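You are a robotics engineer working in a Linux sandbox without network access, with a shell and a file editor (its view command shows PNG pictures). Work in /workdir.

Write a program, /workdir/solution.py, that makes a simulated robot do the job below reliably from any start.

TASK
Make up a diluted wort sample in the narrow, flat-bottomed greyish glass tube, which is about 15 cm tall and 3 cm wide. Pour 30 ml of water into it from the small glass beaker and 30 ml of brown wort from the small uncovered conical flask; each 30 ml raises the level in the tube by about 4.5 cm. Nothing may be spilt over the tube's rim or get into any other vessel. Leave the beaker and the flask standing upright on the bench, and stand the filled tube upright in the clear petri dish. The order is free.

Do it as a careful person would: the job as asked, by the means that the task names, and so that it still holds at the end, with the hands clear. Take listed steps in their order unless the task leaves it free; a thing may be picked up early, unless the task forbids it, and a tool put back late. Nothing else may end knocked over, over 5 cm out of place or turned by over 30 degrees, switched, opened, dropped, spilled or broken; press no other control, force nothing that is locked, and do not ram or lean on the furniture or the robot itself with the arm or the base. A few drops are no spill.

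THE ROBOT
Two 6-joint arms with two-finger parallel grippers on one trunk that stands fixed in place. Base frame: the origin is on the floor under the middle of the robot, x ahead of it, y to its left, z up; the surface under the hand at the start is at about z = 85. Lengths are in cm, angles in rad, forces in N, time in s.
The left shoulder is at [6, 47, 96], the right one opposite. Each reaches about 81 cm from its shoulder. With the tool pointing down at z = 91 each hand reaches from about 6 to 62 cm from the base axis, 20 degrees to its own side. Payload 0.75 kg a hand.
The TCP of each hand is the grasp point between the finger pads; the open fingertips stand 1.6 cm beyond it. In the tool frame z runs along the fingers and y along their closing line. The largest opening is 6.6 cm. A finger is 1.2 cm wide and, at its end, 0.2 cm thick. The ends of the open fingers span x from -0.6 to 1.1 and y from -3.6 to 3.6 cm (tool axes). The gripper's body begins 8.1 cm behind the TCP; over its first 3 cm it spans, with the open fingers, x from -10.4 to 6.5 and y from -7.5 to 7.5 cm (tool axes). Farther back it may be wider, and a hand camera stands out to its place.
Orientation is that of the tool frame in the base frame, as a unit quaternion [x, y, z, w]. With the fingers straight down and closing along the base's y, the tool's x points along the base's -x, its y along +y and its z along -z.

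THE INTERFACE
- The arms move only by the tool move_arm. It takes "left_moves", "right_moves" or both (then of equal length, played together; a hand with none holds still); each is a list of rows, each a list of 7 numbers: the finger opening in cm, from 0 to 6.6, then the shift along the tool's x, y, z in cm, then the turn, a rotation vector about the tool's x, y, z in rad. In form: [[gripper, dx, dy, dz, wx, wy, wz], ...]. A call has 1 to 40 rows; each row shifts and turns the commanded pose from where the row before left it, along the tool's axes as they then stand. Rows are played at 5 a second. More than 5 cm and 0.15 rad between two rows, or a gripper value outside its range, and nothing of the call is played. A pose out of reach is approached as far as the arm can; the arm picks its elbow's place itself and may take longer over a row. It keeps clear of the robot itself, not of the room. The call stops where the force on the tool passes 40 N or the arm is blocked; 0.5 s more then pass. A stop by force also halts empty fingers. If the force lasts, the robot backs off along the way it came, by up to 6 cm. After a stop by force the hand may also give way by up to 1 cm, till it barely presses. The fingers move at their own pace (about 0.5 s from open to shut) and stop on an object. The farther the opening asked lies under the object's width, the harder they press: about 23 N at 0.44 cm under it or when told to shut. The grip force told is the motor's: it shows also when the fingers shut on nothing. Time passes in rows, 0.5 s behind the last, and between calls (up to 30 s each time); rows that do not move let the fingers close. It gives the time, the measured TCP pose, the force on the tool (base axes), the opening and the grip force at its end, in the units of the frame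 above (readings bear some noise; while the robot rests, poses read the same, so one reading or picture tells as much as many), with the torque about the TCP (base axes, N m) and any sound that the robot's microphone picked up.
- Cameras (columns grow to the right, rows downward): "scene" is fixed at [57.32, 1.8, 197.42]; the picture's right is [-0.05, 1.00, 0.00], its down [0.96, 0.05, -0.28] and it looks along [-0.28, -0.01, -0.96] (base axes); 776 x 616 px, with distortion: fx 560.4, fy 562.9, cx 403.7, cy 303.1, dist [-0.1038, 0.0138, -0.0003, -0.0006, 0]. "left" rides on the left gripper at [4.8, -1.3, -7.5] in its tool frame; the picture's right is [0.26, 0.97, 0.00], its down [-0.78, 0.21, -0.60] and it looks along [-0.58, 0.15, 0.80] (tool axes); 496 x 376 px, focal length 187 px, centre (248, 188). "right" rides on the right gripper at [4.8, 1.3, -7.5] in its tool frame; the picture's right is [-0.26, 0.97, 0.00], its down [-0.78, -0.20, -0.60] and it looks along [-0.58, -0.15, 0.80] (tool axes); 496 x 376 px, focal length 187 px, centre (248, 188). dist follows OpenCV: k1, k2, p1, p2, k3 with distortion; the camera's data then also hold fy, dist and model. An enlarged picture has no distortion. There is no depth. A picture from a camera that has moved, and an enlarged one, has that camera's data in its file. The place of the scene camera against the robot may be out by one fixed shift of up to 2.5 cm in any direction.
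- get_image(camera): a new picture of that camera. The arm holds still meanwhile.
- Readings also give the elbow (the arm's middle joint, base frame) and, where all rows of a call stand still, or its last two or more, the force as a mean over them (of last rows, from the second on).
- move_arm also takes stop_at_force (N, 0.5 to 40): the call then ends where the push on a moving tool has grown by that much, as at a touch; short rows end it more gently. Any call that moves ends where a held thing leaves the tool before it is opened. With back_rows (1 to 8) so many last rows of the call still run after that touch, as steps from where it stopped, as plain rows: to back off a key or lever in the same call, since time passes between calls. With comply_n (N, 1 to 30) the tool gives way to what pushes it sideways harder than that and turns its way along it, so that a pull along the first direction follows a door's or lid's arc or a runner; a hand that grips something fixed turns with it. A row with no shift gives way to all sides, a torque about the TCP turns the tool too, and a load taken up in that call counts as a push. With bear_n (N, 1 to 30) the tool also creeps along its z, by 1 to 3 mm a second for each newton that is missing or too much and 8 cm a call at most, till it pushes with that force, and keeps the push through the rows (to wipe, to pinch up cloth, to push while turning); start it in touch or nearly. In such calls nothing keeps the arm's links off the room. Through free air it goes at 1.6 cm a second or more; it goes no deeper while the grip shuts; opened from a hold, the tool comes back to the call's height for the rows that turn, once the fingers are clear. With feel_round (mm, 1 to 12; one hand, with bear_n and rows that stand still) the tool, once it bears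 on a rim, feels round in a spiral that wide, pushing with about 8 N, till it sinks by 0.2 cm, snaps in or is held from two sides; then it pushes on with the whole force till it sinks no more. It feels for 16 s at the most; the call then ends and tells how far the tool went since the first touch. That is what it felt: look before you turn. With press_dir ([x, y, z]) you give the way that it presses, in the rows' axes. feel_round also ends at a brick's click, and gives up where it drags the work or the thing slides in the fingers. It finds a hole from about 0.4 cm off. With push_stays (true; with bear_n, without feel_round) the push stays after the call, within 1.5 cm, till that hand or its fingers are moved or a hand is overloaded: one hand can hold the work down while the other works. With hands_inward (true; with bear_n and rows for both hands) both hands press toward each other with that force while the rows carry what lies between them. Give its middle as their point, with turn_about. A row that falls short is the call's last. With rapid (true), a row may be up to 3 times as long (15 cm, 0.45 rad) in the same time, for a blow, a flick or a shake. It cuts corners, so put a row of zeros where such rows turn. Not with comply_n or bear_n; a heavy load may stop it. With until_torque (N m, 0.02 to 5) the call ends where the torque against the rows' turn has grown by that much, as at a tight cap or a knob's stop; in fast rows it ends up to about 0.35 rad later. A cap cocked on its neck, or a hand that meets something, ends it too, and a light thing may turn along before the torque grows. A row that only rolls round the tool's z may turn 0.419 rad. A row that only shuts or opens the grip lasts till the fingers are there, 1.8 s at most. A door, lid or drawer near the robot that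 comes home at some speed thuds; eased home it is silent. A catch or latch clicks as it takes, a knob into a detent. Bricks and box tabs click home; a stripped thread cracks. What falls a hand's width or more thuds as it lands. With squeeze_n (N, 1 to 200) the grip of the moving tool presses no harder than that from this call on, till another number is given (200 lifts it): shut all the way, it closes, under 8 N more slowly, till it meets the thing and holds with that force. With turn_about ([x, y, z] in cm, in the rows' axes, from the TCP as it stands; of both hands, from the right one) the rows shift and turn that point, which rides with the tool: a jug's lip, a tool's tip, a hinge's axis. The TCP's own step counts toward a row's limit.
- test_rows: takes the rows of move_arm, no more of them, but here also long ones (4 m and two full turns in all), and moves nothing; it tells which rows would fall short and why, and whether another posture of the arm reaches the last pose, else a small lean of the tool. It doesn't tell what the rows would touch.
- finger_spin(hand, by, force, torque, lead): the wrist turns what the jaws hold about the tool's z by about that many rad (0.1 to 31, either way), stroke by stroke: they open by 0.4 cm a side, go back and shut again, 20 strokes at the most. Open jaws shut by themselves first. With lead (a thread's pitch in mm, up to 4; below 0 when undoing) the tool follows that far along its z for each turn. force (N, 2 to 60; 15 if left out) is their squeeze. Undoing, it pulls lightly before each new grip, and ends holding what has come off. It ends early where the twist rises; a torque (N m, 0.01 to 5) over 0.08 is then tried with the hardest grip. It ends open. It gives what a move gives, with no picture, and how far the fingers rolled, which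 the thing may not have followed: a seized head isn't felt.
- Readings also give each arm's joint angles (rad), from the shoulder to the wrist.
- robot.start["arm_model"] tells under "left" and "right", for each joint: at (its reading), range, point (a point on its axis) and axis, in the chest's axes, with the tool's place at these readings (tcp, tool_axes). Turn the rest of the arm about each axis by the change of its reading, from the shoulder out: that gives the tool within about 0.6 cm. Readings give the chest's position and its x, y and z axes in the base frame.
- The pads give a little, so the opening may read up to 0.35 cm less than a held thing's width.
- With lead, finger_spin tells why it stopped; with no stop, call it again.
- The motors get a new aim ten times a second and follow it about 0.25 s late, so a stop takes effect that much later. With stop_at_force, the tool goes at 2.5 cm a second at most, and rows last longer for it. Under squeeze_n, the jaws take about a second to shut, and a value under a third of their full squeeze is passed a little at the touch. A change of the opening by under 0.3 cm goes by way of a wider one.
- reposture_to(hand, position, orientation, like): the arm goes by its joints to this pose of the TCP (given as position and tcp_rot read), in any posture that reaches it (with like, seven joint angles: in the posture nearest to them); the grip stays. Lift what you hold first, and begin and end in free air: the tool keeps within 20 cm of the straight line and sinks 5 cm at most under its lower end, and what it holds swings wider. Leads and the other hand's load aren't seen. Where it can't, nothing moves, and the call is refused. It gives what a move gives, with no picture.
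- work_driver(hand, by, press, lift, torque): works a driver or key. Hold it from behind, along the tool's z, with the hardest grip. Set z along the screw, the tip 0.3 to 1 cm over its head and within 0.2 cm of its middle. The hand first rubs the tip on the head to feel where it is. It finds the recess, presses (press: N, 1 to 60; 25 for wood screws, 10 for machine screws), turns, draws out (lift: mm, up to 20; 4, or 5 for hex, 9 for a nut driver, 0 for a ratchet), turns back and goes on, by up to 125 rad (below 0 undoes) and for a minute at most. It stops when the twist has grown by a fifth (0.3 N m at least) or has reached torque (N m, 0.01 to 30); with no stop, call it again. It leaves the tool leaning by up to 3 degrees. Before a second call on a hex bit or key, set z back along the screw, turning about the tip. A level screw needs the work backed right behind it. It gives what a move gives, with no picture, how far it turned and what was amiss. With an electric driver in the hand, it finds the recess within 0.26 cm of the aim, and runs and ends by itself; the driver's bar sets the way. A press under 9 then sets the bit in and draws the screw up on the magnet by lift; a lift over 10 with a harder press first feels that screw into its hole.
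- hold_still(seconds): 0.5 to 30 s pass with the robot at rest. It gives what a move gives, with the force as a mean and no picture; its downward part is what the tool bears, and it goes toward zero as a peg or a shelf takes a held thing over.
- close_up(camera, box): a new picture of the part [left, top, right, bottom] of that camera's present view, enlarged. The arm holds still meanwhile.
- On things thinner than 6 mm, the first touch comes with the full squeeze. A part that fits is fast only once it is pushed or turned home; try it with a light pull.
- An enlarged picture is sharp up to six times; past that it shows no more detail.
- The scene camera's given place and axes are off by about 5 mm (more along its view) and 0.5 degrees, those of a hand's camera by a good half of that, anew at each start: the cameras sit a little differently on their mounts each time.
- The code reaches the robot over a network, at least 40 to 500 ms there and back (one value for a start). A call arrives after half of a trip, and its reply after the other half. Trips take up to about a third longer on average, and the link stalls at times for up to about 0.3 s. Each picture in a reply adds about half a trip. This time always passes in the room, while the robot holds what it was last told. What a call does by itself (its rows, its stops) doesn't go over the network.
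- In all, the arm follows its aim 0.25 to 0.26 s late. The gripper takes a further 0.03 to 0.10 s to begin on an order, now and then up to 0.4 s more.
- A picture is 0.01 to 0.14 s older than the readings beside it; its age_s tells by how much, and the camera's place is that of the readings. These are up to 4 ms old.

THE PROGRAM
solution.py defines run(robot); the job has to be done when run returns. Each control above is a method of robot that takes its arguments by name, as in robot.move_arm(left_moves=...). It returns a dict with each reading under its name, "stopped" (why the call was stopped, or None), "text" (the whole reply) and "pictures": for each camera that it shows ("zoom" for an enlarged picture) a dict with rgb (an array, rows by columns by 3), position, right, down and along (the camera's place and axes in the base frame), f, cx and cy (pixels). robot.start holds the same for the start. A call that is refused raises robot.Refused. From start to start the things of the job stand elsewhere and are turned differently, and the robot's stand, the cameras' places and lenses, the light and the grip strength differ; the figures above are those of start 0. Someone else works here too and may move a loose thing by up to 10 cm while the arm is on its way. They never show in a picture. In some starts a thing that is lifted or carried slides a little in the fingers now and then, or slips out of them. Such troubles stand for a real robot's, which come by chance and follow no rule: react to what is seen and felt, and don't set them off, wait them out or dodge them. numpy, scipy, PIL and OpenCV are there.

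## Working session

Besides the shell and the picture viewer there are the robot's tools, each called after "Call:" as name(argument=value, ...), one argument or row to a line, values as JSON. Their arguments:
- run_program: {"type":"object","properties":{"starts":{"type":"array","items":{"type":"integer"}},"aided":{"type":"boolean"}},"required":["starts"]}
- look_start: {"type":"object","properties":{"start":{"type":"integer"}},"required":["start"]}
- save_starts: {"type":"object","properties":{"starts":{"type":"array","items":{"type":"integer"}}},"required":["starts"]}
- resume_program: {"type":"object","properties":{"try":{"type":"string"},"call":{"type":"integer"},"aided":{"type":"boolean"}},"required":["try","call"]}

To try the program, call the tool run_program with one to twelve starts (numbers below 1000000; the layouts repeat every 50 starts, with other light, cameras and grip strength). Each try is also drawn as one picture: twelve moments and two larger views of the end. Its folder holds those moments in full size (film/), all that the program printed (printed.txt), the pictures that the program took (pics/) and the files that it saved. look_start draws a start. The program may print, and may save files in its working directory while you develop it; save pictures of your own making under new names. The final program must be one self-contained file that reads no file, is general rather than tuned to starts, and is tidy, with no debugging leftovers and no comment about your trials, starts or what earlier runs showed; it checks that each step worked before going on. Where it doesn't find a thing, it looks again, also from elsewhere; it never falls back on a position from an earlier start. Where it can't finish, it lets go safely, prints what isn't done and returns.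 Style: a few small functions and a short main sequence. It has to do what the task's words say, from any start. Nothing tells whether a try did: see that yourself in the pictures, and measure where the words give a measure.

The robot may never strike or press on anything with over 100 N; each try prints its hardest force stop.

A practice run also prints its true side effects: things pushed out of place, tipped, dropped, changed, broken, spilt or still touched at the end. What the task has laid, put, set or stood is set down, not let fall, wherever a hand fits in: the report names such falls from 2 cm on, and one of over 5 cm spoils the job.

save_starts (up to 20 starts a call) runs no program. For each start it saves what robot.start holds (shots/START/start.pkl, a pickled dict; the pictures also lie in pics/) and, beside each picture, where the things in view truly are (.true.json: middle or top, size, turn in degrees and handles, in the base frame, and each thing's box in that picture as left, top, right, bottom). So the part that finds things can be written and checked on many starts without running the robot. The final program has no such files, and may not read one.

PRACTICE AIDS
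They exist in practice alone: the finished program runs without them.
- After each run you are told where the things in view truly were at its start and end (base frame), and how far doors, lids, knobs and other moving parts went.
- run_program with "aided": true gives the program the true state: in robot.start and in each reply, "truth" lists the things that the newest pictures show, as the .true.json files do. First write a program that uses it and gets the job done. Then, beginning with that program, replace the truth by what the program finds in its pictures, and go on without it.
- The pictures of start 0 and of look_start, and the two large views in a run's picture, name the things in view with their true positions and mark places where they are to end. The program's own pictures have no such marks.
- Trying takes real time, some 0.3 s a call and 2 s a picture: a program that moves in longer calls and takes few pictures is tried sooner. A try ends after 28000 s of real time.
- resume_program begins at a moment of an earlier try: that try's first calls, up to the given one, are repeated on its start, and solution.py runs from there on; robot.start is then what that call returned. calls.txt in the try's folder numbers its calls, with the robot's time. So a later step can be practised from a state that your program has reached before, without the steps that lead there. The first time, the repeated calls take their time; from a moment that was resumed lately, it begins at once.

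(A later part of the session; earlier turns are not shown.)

Call:
run_program(
  starts=[4002,5001,5005,5007,5009,5012,5014,5017,5019,5022],
  aided=true,
)

```text
start 4002: the program ran to its end; ended at 684 s after 357 calls; force stops 0; side effects: none; picture: runs/046_start4002/film.png
truly, at the start (base frame, cm): small beaker middle [37.9, 3.0, 89.8], turned 160.0 degrees; comparison tube middle [40.7, 20.2, 92.5], turned -129.0 degrees; culture bench top [55.0, -30.0, 85.0], turned -180.0 degrees; small wort flask middle [48.6, 40.3, 92.1], turned -89.0 degrees; petri dish middle [53.9, 3.2, 85.7], turned -132.0 degrees; thin glass rod middle [56.9, -55.8, 109.2], turned 180.0 degrees; indicator flask middle [56.4, -56.0, 104.5], turned 180.0 degrees; hot plate dial middle [44.4, -63.5, 93.1], turned to 0.0 degrees (shut 0.0, open 270.0); hot plate middle [56.7, -57.5, 90.0], turned 180.0 degrees; bath power button middle [55.4, 16.7, 95.2], slid to -0.0 (shut 0.0, open 0.2); bath temperature dial middle [54.7, 22.4, 94.9], turned to 0.0 degrees (shut 0.0, open 300.0); bath lid middle [64.8, 21.9, 104.4], turned -132.0 degrees; bath ring middle [64.8, 21.9, 103.2], turned -180.0 degrees; paper cover middle [39.3, 42.3, 89.3], turned 180.0 degrees
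truly, at the end (base frame, cm): small beaker middle [40.0, -27.8, 89.8], turned 173.0 degrees; comparison tube middle [54.4, 3.1, 92.9], turned -62.0 degrees; culture bench top [55.0, -30.0, 85.0], turned -180.0 degrees; small wort flask middle [49.1, 40.0, 92.1], turned -81.0 degrees; petri dish middle [53.9, 3.2, 85.7], turned -132.0 degrees; paper cover middle [39.3, 42.3, 89.3], turned 180.0 degrees
truly, parts that move: hot plate dial turns from 0 (shut) to 270 (open) degrees: 0 at the start, 0 to 0 on the way, 0 at the end; bath power button slides from 0 (shut) to 2 (open) mm: -0 at the start, -0 to -0 on the way, -0 at the end; bath temperature dial turns from 0 (shut) to 300 (open) degrees: 0 at the start, 0 to 0 on the way, 0 at the end; third bench drawer slides from 0 (shut) to 360 (open) mm: 0 at the start, 0 to 0 on the way, 0 at the end; second bench drawer slides from 0 (shut) to 360 (open) mm: 30 at the start, 30 to 30 on the way, 30 at the end; fourth bench drawer slides from 0 (shut) to 360 (open) mm: 0 at the start, 0 to 0 on the way, 0 at the end
Mishap: stopped in row 9 (left hand): the held thing left the tool; the commanded pose is now the measured one
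Done: the tube stands in the dish, filled to 9.7 cm.

start 5001: the program ran to its end; ended at 696 s after 362 calls; force stops 0; side effects: none; picture: runs/046_start5001/film.png
truly, at the start (base frame, cm): small beaker middle [37.3, -5.4, 89.8], turned -10.0 degrees; comparison tube middle [48.1, 7.6, 92.5], turned 161.0 degrees; culture bench top [60.0, -35.0, 85.0], turned -180.0 degrees; small wort flask middle [45.7, 17.9, 92.1], turned -92.0 degrees; petri dish middle [61.4, -0.5, 85.7], turned 85.0 degrees; paper cover middle [40.5, 64.6, 101.3], turned -177.0 degrees; paper cover middle [52.2, 48.0, 101.0], turned -177.0 degrees; paper cover middle [52.1, 59.5, 100.9], turned -155.0 degrees; paper cover middle [44.3, 37.3, 89.3], turned 180.0 degrees; large wort flask middle [40.5, 64.6, 93.8], turned -177.0 degrees; large wort flask middle [52.2, 48.0, 93.8], turned -177.0 degrees; thin glass rod middle [61.9, -60.8, 109.2], turned 180.0 degrees; large water flask middle [52.1, 59.5, 93.8], turned -155.0 degrees; hot plate dial middle [49.4, -68.5, 93.1], turned to 0.0 degrees (shut 0.0, open 270.0); paper cover middle [52.4, 72.5, 100.9], turned -157.0 degrees; indicator flask middle [61.4, -61.0, 104.5], turned 180.0 degrees
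truly, at the end (base frame, cm): small beaker middle [37.7, -5.6, 89.8], turned 2.0 degrees; comparison tube middle [61.5, -0.2, 92.9], turned 165.0 degrees; culture bench top [60.0, -35.0, 85.0], turned -180.0 degrees; small wort flask middle [46.8, 18.3, 92.1], turned -93.0 degrees; petri dish middle [61.4, -0.5, 85.7], turned 84.0 degrees; paper cover middle [44.3, 37.3, 89.3], turned 180.0 degrees
truly, parts that move: hot plate dial turns from 0 (shut) to 270 (open) degrees: 0 at the start, 0 to 0 on the way, 0 at the end; bath temperature dial turns from 0 (shut) to 300 (open) degrees: 0 at the start, 0 to 0 on the way, 0 at the end; bath power button slides from 0 (shut) to 2 (open) mm: -0 at the start, -0 to -0 on the way, -0 at the end; third bench drawer slides from 0 (shut) to 360 (open) mm: 0 at the start, 0 to 0 on the way, 0 at the end; second bench drawer slides from 0 (shut) to 360 (open) mm: 30 at the start, 30 to 30 on the way, 30 at the end
Mishap: stopped in row 2 (right hand): the held thing left the tool; the commanded pose is now the measured one
Done: the tube stands in the dish, filled to 9.4 cm.

start 5005: the program ran to its end; ended at 719 s after 399 calls; force stops 0; side effects: none; picture: runs/046_start5005/film.png
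truly, at the start (base frame, cm): small beaker middle [46.1, -6.6, 89.8], turned 102.0 degrees; comparison tube middle [38.5, 19.5, 92.5], turned 173.0 degrees; culture bench top [60.0, -25.0, 85.0], turned -180.0 degrees; small wort flask middle [46.1, 34.4, 92.1], turned 98.0 degrees; petri dish middle [69.5, 8.7, 85.7], turned -85.0 degrees; paper cover middle [52.2, 58.0, 101.0], turned -177.0 degrees; paper cover middle [44.3, 47.3, 89.3], turned 180.0 degrees; hot plate dial middle [49.4, -58.5, 93.1], turned to 0.0 degrees (shut 0.0, open 270.0); thin glass rod middle [61.9, -50.8, 109.2], turned 180.0 degrees; paper cover middle [40.5, 74.6, 101.3], turned -177.0 degrees; indicator flask middle [61.4, -51.0, 104.5], turned 180.0 degrees; large wort flask middle [52.2, 58.0, 93.8], turned -177.0 degrees; large wort flask middle [40.5, 74.6, 93.8], turned -177.0 degrees; large water flask middle [52.1, 69.5, 93.8], turned -155.0 degrees; bath temperature dial middle [59.7, 27.4, 94.9], turned to 0.0 degrees (shut 0.0, open 300.0); bath lid middle [69.8, 44.5, 104.4], turned -126.0 degrees
truly, at the end (base frame, cm): small beaker middle [46.6, -20.6, 89.8], turned 72.0 degrees; comparison tube middle [68.5, 8.1, 92.9], turned -159.0 degrees; culture bench top [60.0, -25.0, 85.0], turned -180.0 degrees; small wort flask middle [46.4, 33.5, 92.1], turned 98.0 degrees; petri dish middle [69.6, 8.7, 85.7], turned -85.0 degrees
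truly, parts that move: hot plate dial turns from 0 (shut) to 270 (open) degrees: 0 at the start, 0 to 0 on the way, 0 at the end; bath temperature dial turns from 0 (shut) to 300 (open) degrees: 0 at the start, 0 to 0 on the way, 0 at the end; bath power button slides from 0 (shut) to 2 (open) mm: -0 at the start, -0 to -0 on the way, -0 at the end; third bench drawer slides from 0 (shut) to 360 (open) mm: 0 at the start, 0 to 0 on the way, 0 at the end; second bench drawer slides from 0 (shut) to 360 (open) mm: 30 at the start, 30 to 30 on the way, 30 at the end
Done: the tube stands in the dish, filled to 9.3 cm.

start 5007: the program ran to its end; ended at 655 s after 343 calls; force stops 0; side effects: none; picture: runs/046_start5007/film.png
truly, at the start (base frame, cm): small beaker middle [38.4, -5.9, 89.8], turned -15.0 degrees; comparison tube middle [50.5, 18.3, 92.5], turned -122.0 degrees; culture bench top [55.0, -30.0, 85.0], turned 180.0 degrees; small wort flask middle [37.2, 28.7, 92.1], turned 98.0 degrees; petri dish middle [69.8, -9.6, 85.7], turned 46.0 degrees; paper cover middle [47.2, 53.0, 101.0], turned -177.0 degrees; paper cover middle [35.5, 69.6, 101.3], turned -177.0 degrees; paper cover middle [39.3, 42.3, 89.3], turned 180.0 degrees; paper cover middle [47.1, 64.5, 100.9], turned -156.0 degrees; large wort flask middle [47.2, 53.0, 93.8], turned -177.0 degrees; large wort flask middle [35.5, 69.6, 93.8], turned -177.0 degrees; large water flask middle [47.1, 64.5, 93.8], turned -156.0 degrees; bath lid middle [64.8, 39.5, 104.4], turned -126.0 degrees; bath ring middle [64.8, 39.5, 103.2], turned 180.0 degrees; bath lid middle [64.8, 57.1, 104.4], turned -160.0 degrees; bath ring middle [64.8, 57.1, 103.2], turned 180.0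 degrees
truly, at the end (base frame, cm): small beaker middle [38.5, -5.8, 89.8], turned -15.0 degrees; comparison tube middle [70.3, -8.3, 92.9], turned 175.0 degrees; culture bench top [55.0, -30.0, 85.0], turned 180.0 degrees; small wort flask middle [37.1, 28.6, 92.1], turned 97.0 degrees; petri dish middle [69.8, -9.6, 85.7], turned 46.0 degrees; paper cover middle [39.3, 42.3, 89.3], turned 180.0 degrees
truly, parts that move: bath temperature dial turns from 0 (shut) to 300 (open) degrees: 0 at the start, 0 to 0 on the way, 0 at the end; bath power button slides from 0 (shut) to 2 (open) mm: -0 at the start, -0 to -0 on the way, -0 at the end; second bench drawer slides from 0 (shut) to 360 (open) mm: 30 at the start, 30 to 30 on the way, 30 at the end; hot plate dial turns from 0 (shut) to 270 (open) degrees: 0 at the start, 0 to 0 on the way, 0 at the end
Done: the tube stands in the dish, filled to 9.4 cm.

start 5009: the program ran to its end; ended at 809 s after 359 calls; force stops 0; side effects: none; picture: runs/046_start5009/film.png
truly, at the start (base frame, cm): small beaker middle [36.6, -8.6, 89.8], turned -150.0 degrees; comparison tube middle [51.5, 7.0, 92.5], turned 124.0 degrees; culture bench top [55.0, -35.0, 85.0], turned 180.0 degrees; small wort flask middle [46.9, 20.7, 92.1], turned -84.0 degrees; petri dish middle [54.4, -15.8, 85.7], turned -63.0 degrees; paper cover middle [47.2, 48.0, 101.0], turned -177.0 degrees; paper cover middle [35.5, 64.6, 101.3], turned -177.0 degrees; paper cover middle [47.1, 59.5, 100.9], turned -156.0 degrees; paper cover middle [39.3, 37.3, 89.3], turned 180.0 degrees; large wort flask middle [47.2, 48.0, 93.8], turned -177.0 degrees; large wort flask middle [35.5, 64.6, 93.8], turned -177.0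 degrees; large water flask middle [47.1, 59.5, 93.8], turned -156.0 degrees; paper cover middle [47.4, 72.5, 100.9], turned -157.0 degrees; bath lid middle [64.8, 52.1, 104.4], turned -160.0 degrees; bath ring middle [64.8, 52.1, 103.2], turned 180.0 degrees; bath lid middle [64.8, 34.5, 104.4], turned -126.0 degrees
truly, at the end (base frame, cm): small beaker middle [35.4, -15.2, 89.8], turned -153.0 degrees; comparison tube middle [55.1, -15.4, 92.9], turned 110.0 degrees; culture bench top [55.0, -35.0, 85.0], turned 180.0 degrees; small wort flask middle [47.1, 20.4, 92.1], turned -91.0 degrees; petri dish middle [54.4, -15.8, 85.7], turned -63.0 degrees; paper cover middle [39.3, 37.3, 89.3], turned 180.0 degrees; paper cover middle [47.2, 48.0, 101.0], turned -177.0 degrees
truly, parts that move: bath temperature dial turns from 0 (shut) to 300 (open) degrees: 0 at the start, 0 to 0 on the way, 0 at the end; bath power button slides from 0 (shut) to 2 (open) mm: -0 at the start, -0 to -0 on the way, -0 at the end; hot plate dial turns from 0 (shut) to 270 (open) degrees: 0 at the start, 0 to 0 on the way, 0 at the end; second bench drawer slides from 0 (shut) to 360 (open) mm: 30 at the start, 30 to 30 on the way, 30 at the end
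Mishap: stopped in row 10 (right hand): the held thing left the tool; the commanded pose is now the measured one
Done: the tube stands in the dish, filled to 9.7 cm.

start 5012: the program ran to its end; ended at 736 s after 384 calls; force stops 0; side effects: none; picture: runs/046_start5012/film.png
truly, at the start (base frame, cm): small beaker middle [35.5, -3.6, 89.8], turned 9.0 degrees; comparison tube middle [50.0, 18.0, 92.5], turned -96.0 degrees; culture bench top [55.0, -30.0, 85.0], turned -180.0 degrees; small wort flask middle [41.8, 32.6, 92.1], turned 71.0 degrees; petri dish middle [58.3, -3.6, 85.7], turned 49.0 degrees; paper cover middle [47.2, 53.0, 101.0], turned -177.0 degrees; paper cover middle [35.5, 69.6, 101.3], turned -177.0 degrees; paper cover middle [39.3, 42.3, 89.3], turned 180.0 degrees; paper cover middle [47.1, 64.5, 100.9], turned -155.0 degrees; thin glass rod middle [56.9, -55.8, 109.2], turned 180.0 degrees; large wort flask middle [47.2, 53.0, 93.8], turned -177.0 degrees; indicator flask middle [56.4, -56.0, 104.5], turned 180.0 degrees; hot plate dial middle [44.4, -63.5, 93.1], turned to 0.0 degrees (shut 0.0, open 270.0); large wort flask middle [35.5, 69.6, 93.8], turned -177.0 degrees; large water flask middle [47.1, 64.5, 93.8], turned -155.0 degrees; bath lid middle [64.8, 39.5, 104.4], turned -126.0 degrees
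truly, at the end (base frame, cm): small beaker middle [39.3, -3.1, 89.8], turned 27.0 degrees; comparison tube middle [58.3, -3.5, 92.9], turned -121.0 degrees; culture bench top [55.0, -30.0, 85.0], turned -180.0 degrees; small wort flask middle [41.7, 32.1, 92.1], turned 71.0 degrees; petri dish middle [58.3, -3.6, 85.7], turned 49.0 degrees; paper cover middle [39.3, 42.3, 89.3], turned 180.0 degrees
truly, parts that move: hot plate dial turns from 0 (shut) to 270 (open) degrees: 0 at the start, 0 to 0 on the way, 0 at the end; bath temperature dial turns from 0 (shut) to 300 (open) degrees: 0 at the start, 0 to 0 on the way, 0 at the end; bath power button slides from 0 (shut) to 2 (open) mm: -0 at the start, -0 to -0 on the way, -0 at the end; second bench drawer slides from 0 (shut) to 360 (open) mm: 30 at the start, 30 to 30 on the way, 30 at the end
Mishap: the beaker slid in the fingers
Mishap: the beaker slipped from the fingers
Done: the tube stands in the dish, filled to 9.0 cm.

start 5014: the program ran to its end; ended at 670 s after 336 calls; force stops 0; side effects: none; picture: runs/046_start5014/film.png
truly, at the start (base frame, cm): small beaker middle [54.9, 0.6, 89.8], turned 63.0 degrees; comparison tube middle [34.8, 17.5, 92.5], turned -138.0 degrees; culture bench top [55.0, -30.0, 85.0], turned -180.0 degrees; small wort flask middle [37.7, 32.6, 92.1], turned -26.0 degrees; petri dish middle [59.6, -17.3, 85.7], turned 21.0 degrees; paper cover middle [47.2, 53.0, 101.0], turned -177.0 degrees; paper cover middle [35.5, 69.6, 101.3], turned -177.0 degrees; paper cover middle [39.3, 42.3, 89.3], turned 180.0 degrees; paper cover middle [47.1, 64.5, 100.9], turned -155.0 degrees; thin glass rod middle [56.9, -55.8, 109.2], turned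 180.0 degrees; large wort flask middle [47.2, 53.0, 93.8], turned -177.0 degrees; indicator flask middle [56.4, -56.0, 104.5], turned 180.0 degrees; hot plate dial middle [44.4, -63.5, 93.1], turned to 0.0 degrees (shut 0.0, open 270.0); large wort flask middle [35.5, 69.6, 93.8], turned -177.0 degrees; large water flask middle [47.1, 64.5, 93.8], turned -155.0 degrees; bath lid middle [64.8, 39.5, 104.4], turned -126.0 degrees
truly, at the end (base frame, cm): small beaker middle [37.1, 5.4, 89.8], turned 100.0 degrees; comparison tube middle [59.2, -16.2, 92.9], turned 169.0 degrees; culture bench top [55.0, -30.0, 85.0], turned -180.0 degrees; small wort flask middle [37.9, 32.3, 92.1], turned -25.0 degrees; petri dish middle [59.6, -17.3, 85.7], turned 21.0 degrees; paper cover middle [39.3, 42.3, 89.3], turned 180.0 degrees
truly, parts that move: hot plate dial turns from 0 (shut) to 270 (open) degrees: 0 at the start, 0 to 0 on the way, 0 at the end; bath temperature dial turns from 0 (shut) to 300 (open) degrees: 0 at the start, 0 to 0 on the way, 0 at the end; bath power button slides from 0 (shut) to 2 (open) mm: -0 at the start, -0 to -0 on the way, -0 at the end; second bench drawer slides from 0 (shut) to 360 (open) mm: 30 at the start, 30 to 30 on the way, 30 at the end
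Done: the tube stands in the dish, filled to 9.5 cm.

start 5017: the program ran to its end; ended at 674 s after 343 calls; force stops 0; side effects: none; picture: runs/046_start5017/film.png
truly, at the start (base frame, cm): small beaker middle [39.1, 8.0, 89.8], turned 0.0 degrees; comparison tube middle [47.1, 14.2, 92.5], turned -28.0 degrees; culture bench top [55.0, -30.0, 85.0], turned -180.0 degrees; small wort flask middle [47.2, 25.5, 92.1], turned -65.0 degrees; petri dish middle [46.4, -12.5, 85.7], turned -103.0 degrees; paper cover middle [47.2, 53.0, 101.0], turned -177.0 degrees; paper cover middle [35.5, 69.6, 101.3], turned -177.0 degrees; paper cover middle [39.3, 42.3, 89.3], turned 180.0 degrees; paper cover middle [47.1, 64.5, 100.9], turned -155.0 degrees; thin glass rod middle [56.9, -55.8, 109.2], turned 180.0 degrees; large wort flask middle [47.2, 53.0, 93.8], turned -177.0 degrees; indicator flask middle [56.4, -56.0, 104.5], turned 180.0 degrees; hot plate dial middle [44.4, -63.5, 93.1], turned to 0.0 degrees (shut 0.0, open 270.0); large wort flask middle [35.5, 69.6, 93.8], turned -177.0 degrees; large water flask middle [47.1, 64.5, 93.8], turned -155.0 degrees; bath lid middle [64.8, 39.5, 104.4], turned -126.0 degrees
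truly, at the end (base frame, cm): small beaker middle [39.3, 7.7, 89.8], turned 1.0 degrees; comparison tube middle [46.1, -12.1, 92.9], turned -70.0 degrees; culture bench top [55.0, -30.0, 85.0], turned -180.0 degrees; small wort flask middle [47.0, 25.3, 92.1], turned -65.0 degrees; petri dish middle [46.4, -12.5, 85.7], turned -103.0 degrees; paper cover middle [39.3, 42.3, 89.3], turned 180.0 degrees
truly, parts that move: hot plate dial turns from 0 (shut) to 270 (open) degrees: 0 at the start, 0 to 0 on the way, 0 at the end; bath temperature dial turns from 0 (shut) to 300 (open) degrees: 0 at the start, 0 to 0 on the way, 0 at the end; bath power button slides from 0 (shut) to 2 (open) mm: -0 at the start, -0 to -0 on the way, -0 at the end; second bench drawer slides from 0 (shut) to 360 (open) mm: 30 at the start, 30 to 30 on the way, 30 at the end
Done: the tube stands in the dish, filled to 9.5 cm.

start 5019: the program ran to its end; ended at 583 s after 362 calls; force stops 0; side effects: none; picture: runs/046_start5019/film.png
truly, at the start (base frame, cm): small beaker middle [47.8, -8.3, 89.8], turned 39.0 degrees; comparison tube middle [52.2, 3.6, 92.5], turned 26.0 degrees; culture bench top [55.0, -35.0, 85.0], turned 180.0 degrees; small wort flask middle [43.9, 18.0, 92.1], turned 176.0 degrees; petri dish middle [63.3, -5.3, 85.7], turned 40.0 degrees; paper cover middle [47.2, 48.0, 101.0], turned -177.0 degrees; paper cover middle [35.5, 64.6, 101.3], turned -177.0 degrees; paper cover middle [47.1, 59.5, 100.9], turned -156.0 degrees; paper cover middle [39.3, 37.3, 89.3], turned 180.0 degrees; large wort flask middle [47.2, 48.0, 93.8], turned -177.0 degrees; large wort flask middle [35.5, 64.6, 93.8], turned -177.0 degrees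; large water flask middle [47.1, 59.5, 93.8], turned -156.0 degrees; paper cover middle [47.4, 72.5, 100.9], turned -157.0 degrees; bath lid middle [64.8, 52.1, 104.4], turned -160.0 degrees; bath ring middle [64.8, 52.1, 103.2], turned 180.0 degrees; bath lid middle [64.8, 34.5, 104.4], turned -126.0 degrees
truly, at the end (base frame, cm): small beaker middle [42.0, -28.9, 89.8], turned 55.0 degrees; comparison tube middle [63.3, -5.1, 92.9], turned -24.0 degrees; culture bench top [55.0, -35.0, 85.0], turned 180.0 degrees; small wort flask middle [44.1, 17.3, 92.1], turned 176.0 degrees; petri dish middle [63.3, -5.3, 85.7], turned 40.0 degrees; paper cover middle [39.3, 37.3, 89.3], turned 180.0 degrees; paper cover middle [47.2, 48.0, 101.0], turned -177.0 degrees
truly, parts that move: bath temperature dial turns from 0 (shut) to 300 (open) degrees: 0 at the start, 0 to 0 on the way, 0 at the end; hot plate dial turns from 0 (shut) to 270 (open) degrees: 0 at the start, 0 to 0 on the way, 0 at the end; bath power button slides from 0 (shut) to 2 (open) mm: -0 at the start, -0 to -0 on the way, -0 at the end; second bench drawer slides from 0 (shut) to 360 (open) mm: 30 at the start, 30 to 30 on the way, 30 at the end
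Done: the tube stands in the dish, filled to 9.1 cm.

start 5022: the program ran to its end; ended at 667 s after 373 calls; force stops 0; side effects: none; picture: runs/046_start5022/film.png
truly, at the start (base frame, cm): small beaker middle [44.1, -1.7, 89.8], turned 171.0 degrees; comparison tube middle [40.4, 8.2, 92.5], turned -130.0 degrees; culture bench top [55.0, -40.0, 85.0], turned -180.0 degrees; small wort flask middle [42.9, 20.4, 92.1], turned 102.0 degrees; petri dish middle [61.1, -13.0, 85.7], turned 94.0 degrees; paper cover middle [35.5, 59.6, 101.3], turned -177.0 degrees; paper cover middle [47.2, 43.0, 101.0], turned -177.0 degrees; paper cover middle [47.1, 54.5, 100.9], turned -155.0 degrees; large wort flask middle [35.5, 59.6, 93.8], turned -177.0 degrees; paper cover middle [47.4, 67.5, 100.9], turned -157.0 degrees; large wort flask middle [47.2, 43.0, 93.8], turned -177.0 degrees; large water flask middle [47.1, 54.5, 93.8], turned -155.0 degrees; paper cover middle [39.3, 32.3, 89.3], turned 180.0 degrees; large water flask middle [47.4, 67.5, 93.8], turned -157.0 degrees; bath lid middle [64.8, 47.1, 104.4], turned -160.0 degrees; bath ring middle [64.8, 47.1, 103.2], turned -180.0 degrees
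truly, at the end (base frame, cm): small beaker middle [42.1, -30.1, 89.8], turned 172.0 degrees; comparison tube middle [61.3, -12.7, 92.9], turned -159.0 degrees; culture bench top [55.0, -40.0, 85.0], turned -180.0 degrees; small wort flask middle [43.0, 20.0, 92.1], turned 103.0 degrees; petri dish middle [61.1, -13.0, 85.7], turned 94.0 degrees; paper cover middle [39.3, 32.3, 89.3], turned 180.0 degrees; paper cover middle [47.2, 43.0, 101.0], turned -177.0 degrees; paper cover middle [35.5, 59.6, 101.3], turned -177.0 degrees
truly, parts that move: bath temperature dial turns from 0 (shut) to 300 (open) degrees: 0 at the start, 0 to 0 on the way, 0 at the end; bath power button slides from 0 (shut) to 2 (open) mm: -0 at the start, -0 to -0 on the way, -0 at the end; third bench drawer slides from 0 (shut) to 360 (open) mm: 0 at the start, 0 to 0 on the way, 0 at the end; second bench drawer slides from 0 (shut) to 360 (open) mm: 30 at the start, 30 to 30 on the way, 30 at the end; hot plate dial turns from 0 (shut) to 270 (open) degrees: 0 at the start, 0 to 0 on the way, 0 at the end
Done: the tube stands in the dish, filled to 9.4 cm.
```

```bash
cd /workdir && ls && wc -l main.py && cat lg.sh && ls runs 2>/dev/null | tail -15
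```

```text
__pycache__
aim.py
b1.py
c1.py
c2.py
c3.py
c4.py
cam.py
camerr.py
cand_solution.py
cl.py
cl2.py
cr.py
d1.py
d2.py
dev_solution.py
e1.py
ed.py
exp1.py
f1.py
f2.py
forces.pkl
fr.py
fr2.py
g1.py
g10.py
g11.py
g12.py
g13.py
g14.py
g15.py
g16.py
g17.py
g2.py
g3.py
g4.py
g5.py
g6.py
g7.py
g8.py
g9.py
h1.py
h2.py
h3.py
h4.py
h5.py
h6.py
h7.py
h8.py
h9.py
harness.py
held.pkl
j1.py
j2.py
k1.py
k10.py
k11.py
k12.py
k13.py
k14.py
k15.py
k16.py
k17.py
k18.py
k19.py
k2.py
k20.py
k21.py
k22.py
k23.py
k24.py
k25.py
k3.py
k4.py
k5.py
k6.py
k7.py
k8.py
k9.py
lean.pkl
lg.sh
lib.py
lv.sh
m.png
m0.png
m1.png
m2.png
m3.png
main.py
main_v1.py
main_v10.py
main_v11.py
main_v12.py
main_v13.py
main_v14.py
main_v15.py
main_v16.py
main_v2.py
main_v3.py
main_v4.py
main_v5.py
main_v6.py
main_v7.py
main_v8.py
main_v9.py
mk.py
mont.py
moved_solution.py
mv.py
o1.txt
o2.txt
off.py
off2.py
offall.sh
offall2.sh
ov.py
per.py
pics
q1.py
rec.py
runs
s1.py
s2.py
s3.py
sd.py
shots
show.py
show2.py
skew_solution.py
sl.py
slide_solution.py
solution.py
sp.py
st.sh
st1.pkl
st2.pkl
start0
strip.py
sw.py
t1.py
t2.py
t3.py
t4.py
t5.py
t6.py
t7.py
t8.py
tab.py
terms0.pkl
terms1.pkl
walls.pkl
walls2.pkl
wides.pkl
wort.pkl
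1224 main.py
#!/bin/bash
grep -v -e tips -e ' fit ' -e 'MARK ~' runs/$1/log.txt | sed 's/MARK //; s/true-believed//; s/array//g; s/  */ /g' | cut -c1-170
045_start3131
045_start32
045_start3489
045_start4002
045_start4034
046_start4002
046_start5001
046_start5005
046_start5007
046_start5009
046_start5012
046_start5014
046_start5017
046_start5019
046_start5022
```

```bash
cd /workdir && sed -n 1,420p main.py
```

```text
"""Make up a diluted wort sample in the glass tube and stand it in the petri dish.

The arms are first calibrated against the scene camera. The tube is then stood where
both arms reach it. One hand pours while the other hand's camera watches lip and level.
The wort goes in first, so that its colour shows the level of both pours.

Lengths are in cm and angles in rad; poses are 4 x 4 matrices and pixels complex numbers.
A *stance* is [x, y, z, heading, tilt] of a vessel's lip; a *route* is a list of stances.
"""
from dataclasses import dataclass
from functools import cached_property

import cv2
import numpy as np
from numpy import pi, radians
from numpy.linalg import inv, norm
from scipy.interpolate import interp1d
from scipy.optimize import least_squares
from scipy.spatial.transform import Rotation

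BENCH = 85.0
BULK_TOP = BENCH + 21           # bulky unknown things on the bench are taken to reach this high,
CLUTTER_TOP = BENCH + 9         # and small ones this high
LIFT = 17.0                     # a carried vessel passes over the other glassware
PORTION = 4.5                   # 30 ml raise the level in the tube by this much
TUBE_FLOOR = 0.3                # thickness of its glass bottom
FLOW_LAG = 3.0                  # seconds by which the level follows the tilt
AFTERFLOW = 0.65                # how far the level goes on rising once a trickle is ended
THROW = 0.5                     # how far a stream moves on between lip and mouth
SCALE = np.arange(-1, 14, 0.05)                             # heights at which the tube's wall is read

UPPER_ARM, FOREARM, WRIST = 30.59, 30.0, 19.97
STRETCHED = 0.9                 # with the elbow bent less, the joints' friction can read as a large force
JOINT_RANGE = np.array([[-2.0, -1.2, 0.25, -2.95, 0.15, -2.95], [2.0, 1.4, 2.8, 2.95, 2.2, 2.95]])
FRICTION = radians([0.12, 0.95, 0.42, 0.3, 0.22, 0.25])     # each joint trails its command by this much
SAG = radians([0, 0.9, 0, 0, 0, 0])
FINGER = np.array([[x, y, z] for xs, thick, z in (((-0.12, 0.82), 0.05, 1.6), ((-2.0, 1.8), 2.2, -3.4))
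                   for x in xs for y in (3.25, 3.3 + thick)])
HAND = np.array([[x, s * y, z, r] for x, y, z, r in (                     # balls: x, y, z, radius
    (0.3, 3.5, 1.0, 0.7), (0.2, 3.9, -2, 1.3), (0.4, 4.0, -5, 2.0), (0.4, 5.0, -9, 3.1))
    for s in (1, -1)] + [[0.4, 0, -9, 3.1], [4.3, 0, -9, 2.8], [-8, 0, -9, 3.6],
                         [0, 0, -14, 4], [0, 0, -20, 4]])
UP = np.array([0.0, 0.0, 1.0])
rng = np.random.default_rng(0)


class Mishap(Exception):
    """A step did not work; it is undone and tried again."""


@dataclass(eq=False)
class Glass:
    """A round glass thing: its shape, how it is held and poured, and where it was last seen."""
    name: str
    profile: tuple              # (radius, height) from foot to rim
    rings: tuple                # the circles that show from above
    grip_at: tuple = (0, 0)     # (radius, height) of the grasp point
    grip_width: tuple = (0, 0)  # range of the opening when it is held
    pitch: tuple = (0, 0)       # range of the fingers' slope
    reach: float = 0            # how far from its shoulder an arm handles it with ease
    lip: float = 0              # radius of the point that it pours over
    onset: float = 0            # tilt at which it is expected to begin to pour
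    fall: float = 0             # height of its lip over the tube's mouth while it pours
    gain: float = 0             # rise of the level in the tube per rad of further tilt
    shortfall: float = 0        # a pour that is short by more than this is worth topping up
    foot: np.ndarray = None
    spout: float = None
    doubted: np.ndarray = None  # a place where it could not be seen with the hand over it

    @property
    def radius(self):
        return max(r for r, _ in self.profile)

    @property
    def height(self):
        return self.profile[-1][1]

    def hull(self, margin=0.0):
        return np.concatenate([circle(r + margin, h) for r, h in self.profile])


# ---------------------------------------------------------------- geometry

def vec(*parts):
    return np.stack(np.broadcast_arrays(*parts), -1).astype(float)


def unit(v):
    return v / (norm(v, axis=-1, keepdims=True) + 1e-9)


def wrap(angle):
    return (angle + pi) % (2 * pi) - pi


def polar(radius, angle, height=0):
    return vec(radius * np.cos(angle), radius * np.sin(angle), height)


def circle(radius, height, n=16):
    return polar(radius, np.arange(n) * 2 * pi / n, height)


def pose(position=(0, 0, 0), a=0, b=0, c=0, axes="ZYZ"):
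    """Pose from a position and three Euler angles; arrays give arrays of poses."""
    angles = vec(a, b, c)
    shape = angles.shape[:-1]
    T = np.tile(np.eye(4), np.broadcast_shapes(np.shape(position)[:-1], shape) + (1, 1))
    T[..., :3, :3] = Rotation.from_euler(axes, angles.reshape(-1, 3)).as_matrix().reshape(shape + (3, 3))
    T[..., :3, 3] = position
    return T


def nudge(x, pivot):
    """A small shift x[:3] and turn x[3:] about a pivot."""
    return pose(x[..., :3] + pivot, x[..., 3], x[..., 4], x[..., 5], "XYZ") @ pose(-pivot)


def lip_pose(stance):
    return pose(stance[..., :3], stance[..., 3], stance[..., 4])


def placed(T, points):
    return points[..., :3] @ np.swapaxes(T[..., :3, :3], -1, -2) + T[..., None, :3, 3]


def blend(a, b, n):
    """n steps from a to b that start and end gently."""
    t = np.arange(1, n + 1)[:, None] / n
    return a + (b - a) * t * t * (3 - 2 * t)


def row_counts(poses):
    """How many rows it takes from each pose to the next at full speed."""
    steps = inv(poses[:-1]) @ poses[1:]
    return np.maximum(norm(steps[:, :3, 3], axis=1) / 3, Rotation.from_matrix(steps[:, :3, :3]).magnitude() / 0.11)


def maximise(score, low, high, n=1500, rounds=7):
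    """Random search that narrows in on its best samples. Gives the best one and its score."""
    low, high = np.asarray(low, float), np.asarray(high, float)
    x = rng.uniform(low, high, (n, len(low)))
    for i in range(rounds):
        scores = score(x)
        best = x[np.argsort(-scores)[:15]]
        spread = (high - low) * 0.1 * 0.65 ** i
        x = np.r_[best, np.clip(rng.normal(np.repeat(best, 15, 0), spread), low, high)]
    return best[0], scores.max()


def comfort(margins):
    """0 where all margins are 1 or more, and the lower the tighter they are."""
    return -(np.minimum(np.subtract(margins, 1), 0) ** 2).sum(0)


def sight_gap(eye, targets, centres, radii):
    """By how much the lines of sight from eye to the targets miss a set of balls."""
    ray = (targets - eye)[..., :, None, :]
    to = (centres - eye)[..., None, :, :]
    t = np.clip((to * ray).sum(-1) / (ray * ray).sum(-1), 0, 1)
    return (norm(to - t[..., None] * ray, axis=-1) - radii).min((-1, -2))


# ---------------------------------------------------------------- pictures

def lookup(image, pixels):
    rows, columns = image.shape[:2]
    return image[np.clip(pixels.imag, 0, rows - 1).astype(int), np.clip(pixels.real, 0, columns - 1).astype(int)]


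def framed(image):
    """The image with a border of zeros, which is what lookup then gives outside it."""
    return np.pad(image[1:-1, 1:-1], 1)


def blots(mask, size):
    """The parts of a mask that are at least so many pixels wide, with a margin round them."""
    return cv2.dilate(cv2.morphologyEx(mask.astype(np.uint8), cv2.MORPH_OPEN, np.ones((size, size))), np.ones((9, 9)))


def fill_hull(image, pixels):
    corners = (16 * vec(pixels.real, pixels.imag)).astype(np.int32)
    return cv2.fillConvexPoly(image, cv2.convexHull(corners), 1, shift=4)


class Picture:
    def __init__(self, data, correction):
        self.rgb, self.data = data["rgb"], data
        camera = pose(data["position"])
        camera[:3, :3] = np.c_[data["right"], data["down"], data["along"]]
        camera = correction @ camera
        self.eye, self.axes = camera[:3, 3], camera[:3, :3]
        self._edges = {}

    def pixels(self, points):
        x, y, z = np.moveaxis((points - self.eye) @ self.axes, -1, 0)
        x, y, d = x / np.maximum(z, 0.1), y / np.maximum(z, 0.1), self.data
        k1, k2 = d.get("dist", (0, 0))[:2]
        r2 = x * x + y * y
        bend = 1 + r2 * (k1 + k2 * r2)
        return d["cx"] + d["f"] * x * bend + 1j * (d["cy"] + d.get("fy", d["f"]) * y * bend)

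    def scale(self, point):
        """Pixels per cm at a point."""
        return self.data["f"] / ((point - self.eye) @ self.axes[:, 2])

    def read(self, image, points):
        return lookup(image, self.pixels(points))

    def gradient(self, blur):
        grey = cv2.GaussianBlur(np.log(self.rgb.mean(2, dtype=np.float32) + 30), (0, 0), blur)
        return (cv2.Scharr(grey, -1, 1, 0) + 1j * cv2.Scharr(grey, -1, 0, 1)) / 32

    def edges(self, blur):
        """Doubled edge directions, of length near 1 on any edge that stands out of the grain."""
        if blur not in self._edges:
            g = self.gradient(0.8)
            e = -g * g / (abs(g) ** 2 + (3 * np.percentile(abs(g), 30) + 0.002) ** 2)
            e = cv2.GaussianBlur(e.real, (0, 0), blur) + 1j * cv2.GaussianBlur(e.imag, (0, 0), blur)
            self._edges[blur] = framed(e)
        return self._edges[blur]

    @cached_property
    def bench(self):
        """Mask of the bare bench: the largest bright region without edges."""
        grey = cv2.cvtColor(self.rgb, cv2.COLOR_RGB2GRAY)
        plain = (abs(self.gradient(1.2)) < 0.016) & (grey > 0.8 * cv2.threshold(grey, 0, 1, cv2.THRESH_OTSU)[0])
        plain = cv2.morphologyEx(plain.astype(np.uint8), cv2.MORPH_OPEN, np.ones((7, 7)))
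        labels = cv2.connectedComponents(plain, connectivity=4)[1]
        return (labels == np.bincount(labels.ravel(), plain.ravel()).argmax()).astype(np.uint8)

    @cached_property
    def tint(self):
        """Log colour relative to the bench's."""
        colour = np.log(cv2.GaussianBlur(self.rgb.astype(np.float32), (0, 0), 1) + 10)
        return colour - np.median(colour[self.bench > 0], 0)

    @cached_property
    def black(self):
        """1 where the picture is as dark as the robot."""
        value = self.rgb.max(2)
        return np.clip(2.5 - 4 * (value / max(np.percentile(value, 90), 1)), 0, 1).astype(np.float32)

    @cached_property
    def shown(self):
        """0 where the robot is in the way."""
        return framed(1 - blots(self.black > 0.5, 21))


def contours(rings, walls, foot, axis, eye, n):
    """Circles and side outlines of a round thing as seen from eye, for many feet and axes."""
    foot, axis = foot[..., None, :], axis[..., None, :]
    rise = ((eye - foot) * axis).sum(-1, keepdims=True)
    out = eye - foot - rise * axis
    u, v = unit(out), np.cross(axis, unit(out))
    t = np.linspace(0, 1, n + 1)[:, None]
    curves = [(r, h, 2 * pi * t) for r, h in rings]
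    for (r0, h0), (r1, h1) in zip(walls, walls[1:]):
        if h1 - h0 > 2:
            r = r0 + (r1 - r0) * (rise - h0) / (h1 - h0)
            graze = np.arccos(np.clip(r / norm(out, axis=-1, keepdims=True), -1, 1))
            curves += [(r0 + (r1 - r0) * t[::3], h0 + (h1 - h0) * t[::3], a) for a in (graze, -graze)]
    return [foot + h * axis + r * (np.cos(a) * u + np.sin(a) * v) for r, h, a in curves]


def agreement(picture, curves, blur, masked=False):
    """How well curves in space follow the picture's edges: about 0 by chance, 1 at best."""
    total = seen = whole = 0
    for curve in curves:
        pixels = picture.pixels(curve)
        along, pixels = pixels[..., 2:] - pixels[..., :-2], pixels[..., 1:-1]
        length = abs(along) + 1e-6
        shown = lookup(picture.shown, pixels) if masked else 1
        total += (shown * (lookup(picture.edges(blur), pixels) * np.conj(along ** 2)).real / length).sum(-1)
        seen += (shown * length).sum(-1)
        whole += length.sum(-1)
    return total / np.maximum(seen, 0.5 * whole)


def likeness(before, after, points):
    """How alike two pictures' edges are within the outline of some points: about 0 by chance, 1 at best."""
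    inside = fill_hull(np.zeros_like(after.shown), after.pixels(points)) * before.shown * after.shown > 0
    return np.vdot(*(unit(picture.edges(3.0)[inside]) for picture in (before, after))).real


def standing_match(picture, glass, feet, blur, n=60, masked=False):
    walls = glass.profile if glass.name == "tube" or picture.eye[2] < BENCH + 50 else ()
    return agreement(picture, contours(glass.rings, walls, feet, UP, picture.eye, n), blur, masked)


def likely_feet(picture, glass, others):
    """The three places on the bench where a wide picture looks most like the thing."""
    feet = vec(*np.mgrid[22:82:0.3, -60:80:0.3], BENCH).reshape(-1, 3)
    near_bench = cv2.dilate(picture.bench, np.ones((71, 71)))
    feet = feet[picture.read(framed(near_bench), feet) > 0]
    for other in others:
        feet = feet[norm(feet - other.foot, axis=1) > other.radius + glass.radius - 1]

    def share(mask, radius, height):
        return picture.read(mask, feet[:, None] + circle(radius, height, 12)).mean(1)

    red, green, blue = np.moveaxis(picture.tint, -1, 0)
    warm = red - blue
    if glass.name == "flask":
        colour = share((warm > 0.3) & (green - blue > 0.12), 2.8, 3) - share(warm > 0.3, 5.2, 2)
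    elif glass.name == "beaker":
        colour = share((warm < -0.04) & (warm > -0.3) & (green > -0.7), 1.8, 2.5)
    elif glass.name == "tube":
        colour = share((warm > -0.1) & (green < -0.1) & (green > -0.9), 1.0, 7)
    else:
        colour = share((abs(warm) < 0.1) & (green > -0.35), 3.2, 0)
    free = np.minimum(share(picture.bench, glass.radius + 2.5, glass.height / 2), 0.6)
    scores = standing_match(picture, glass, feet, 1.0, 24) + 0.5 * (colour + free)
    for _ in range(3):
        if scores.max(initial=0) > 0.7:
            foot = feet[scores.argmax()]
            scores[norm(feet - foot, axis=1) < 3] = 0
            yield foot


def fit_standing(picture, glass, near, width, depth=0.0):
    """The foot and the score of the best match for the thing standing upright near that place."""
    reach = (width, width, depth)
    foot, score = maximise(lambda feet: standing_match(picture, glass, feet, 2.0, masked=True),
                           near - reach, near + reach, int(2000 * width))
    log("fit", glass.name, foot, round(score, 2))
    return foot, score


def fit_held(pictures, glass, body):
    """The true pose of a vessel that is held at about the pose body."""
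    pivot = vec(-glass.grip_at[0], 0, glass.grip_at[1])
    reach = np.array([1.4, 1.5, 1.5, 0.3, 0.1, 0])
    rim, rest = (glass.rings[-1:], ()), (glass.profile[:1], glass.profile)

    def match(x, blur):
        T = body @ nudge(x, pivot)
        views = [agreement(picture, contours(*part, T[:, :3, 3], T[:, :3, 2], picture.eye, 48), blur)
                 for picture in pictures for part in (rim, rest)]
        return np.mean(views, 0) * (1 - 0.1 * ((x[:, :5] / reach[:5]) ** 2).sum(1))

    rough, _ = maximise(lambda x: match(x, 5.0), -reach, reach, 4000)
    near, far = (maximise(lambda x: match(x, 2.0), x0 - reach / 3, x0 + reach / 3) for x0 in (0 * rough, rough))
    x, score = far if far[1] > 1.15 * near[1] else near
    log("heldfit", x[:3], np.degrees(x[3:5]), round(float(near[1]), 2), round(float(far[1]), 2))
    return body @ nudge(x, pivot) if score > 0.22 else body


def fit_outline(picture, wall, outward):
    """The plane through the eye that grazes a glass wall, as its outward normal.
    Of the wall's several parallel edges, the outline is the one with none beyond it."""
    def line(shifts):
        return wall + outward * np.linspace(*shifts.T, len(wall), axis=-1)[..., None]

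    def match(shifts):
        return sum(weight * agreement(picture, [line(shifts + beyond)], 0.5)
                   for beyond, weight in ((-0.08, 0.3), (0, 1), (0.08, -0.5), (0.15, -0.5)))

    shifts, _ = maximise(match, (-1, -0.5), (1, 0.5), 5000)
    normal = np.cross(*line(shifts)[[0, -1]] - picture.eye)
    return unit(normal * (normal @ outward[0]))


def fit_swung(picture, tube, body):
    """The true pose of a tube that may have swung in the fingers, from its outlines as their own camera sees them."""
    pivot = tube.grip_at[1] * UP
    walls, wider = (contours((), ((r, 4), (r, 12)), body[:3, 3], body[:3, 2], picture.eye, 360)
                    for r in (tube.radius, tube.radius + 0.1))
    normals = np.array([fit_outline(picture, a, 10 * (b - a)) for a, b in zip(walls, wider)]) @ body[:3, :3]
    eye, axis = (picture.eye - body[:3, 3]) @ body[:3, :3], np.cross(*normals)
    shift = np.linalg.solve(normals[:, :2], normals @ (eye - pivot) - tube.radius)
    x = np.r_[shift, 0, np.arctan(vec(-axis[1], axis[0], 0) / axis[2])]
    log("swung", x[:2], np.degrees(x[3:5]), 0)
    return body @ nudge(x, pivot) if all(abs(x) <= (0.6, 1.8, 0, 0.45, 0.1, 0)) else body


def beaker_rim(spout, angles):
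    """Points of the beaker's rim, at angles from its spout."""
    return polar(3.8 + 0.48 * np.exp(-(angles / 0.21) ** 2), spout + angles, 9.5)


def find_spout(picture, foot):
    headings = radians(np.arange(360.0))[:, None]
    rims = foot + beaker_rim(headings, np.linspace(-0.25, 0.25, 21))
    return headings[agreement(picture, [rims], 2.0).argmax(), 0]


def find_fingertips(picture, tool, tips):
    """Pixels of two points inside the open fingers, by matching their outlines; None if unclear."""
    scale, pixels, costs = picture.scale(tool[:3, 3]), picture.pixels(placed(tool, tips)), []
    half, reach = int(1.4 * scale), np.arange(-int(5.5 * scale), int(5.5 * scale))
    shifts = reach + 1j * reach[:, None]
    for side, pixel in zip((1, -1), pixels):
        corner = pixel - half * (1 + 1j)
        shape = fill_hull(np.zeros((2 * half, 2 * half), np.float32),
                          picture.pixels(placed(tool, FINGER * (1, side, 1))) - corner)
        cost = cv2.matchTemplate(picture.black, shape, cv2.TM_SQDIFF) / shape.sum()
        costs.append(lookup(np.pad(cost, 1, constant_values=9), corner + shifts))
    slack = np.ones((int(scale), int(scale)))
    best = [(cost + cv2.erode(other, slack)).argmin() for cost, other in zip(costs, costs[::-1])]
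    log("tips", [round(float(cost.flat[i]), 2) for cost, i in zip(costs, best)])
    if max(cost.flat[i] for cost, i in zip(costs, best)) < 0.2:
        return pixels + shifts.flat[best]


# ---------------------------------------------------------------- arms

class Arm:
    """One arm, moved by its true joint angles: the readings plus the calibrated offsets."""

    def __init__(self, lab, name, side):
        self.lab, self.name, self.side = lab, name, side
        self.shoulder = np.array([6.0, 47.0 * side, 96.0])
        self.offsets = np.zeros(6)
        self.lead = -SAG                # how far the command is set off to make up for load
        self.sense = np.zeros(6)        # which way each joint last moved
        self.opening = 6.6
        self.command = self.reading
        self.goal = self.aim = self.joints(self.reading)
        self.lens = (inv(self.reading) @ np.r_[lab.robot.start["pictures"][name]["position"], 1])[:3]
```

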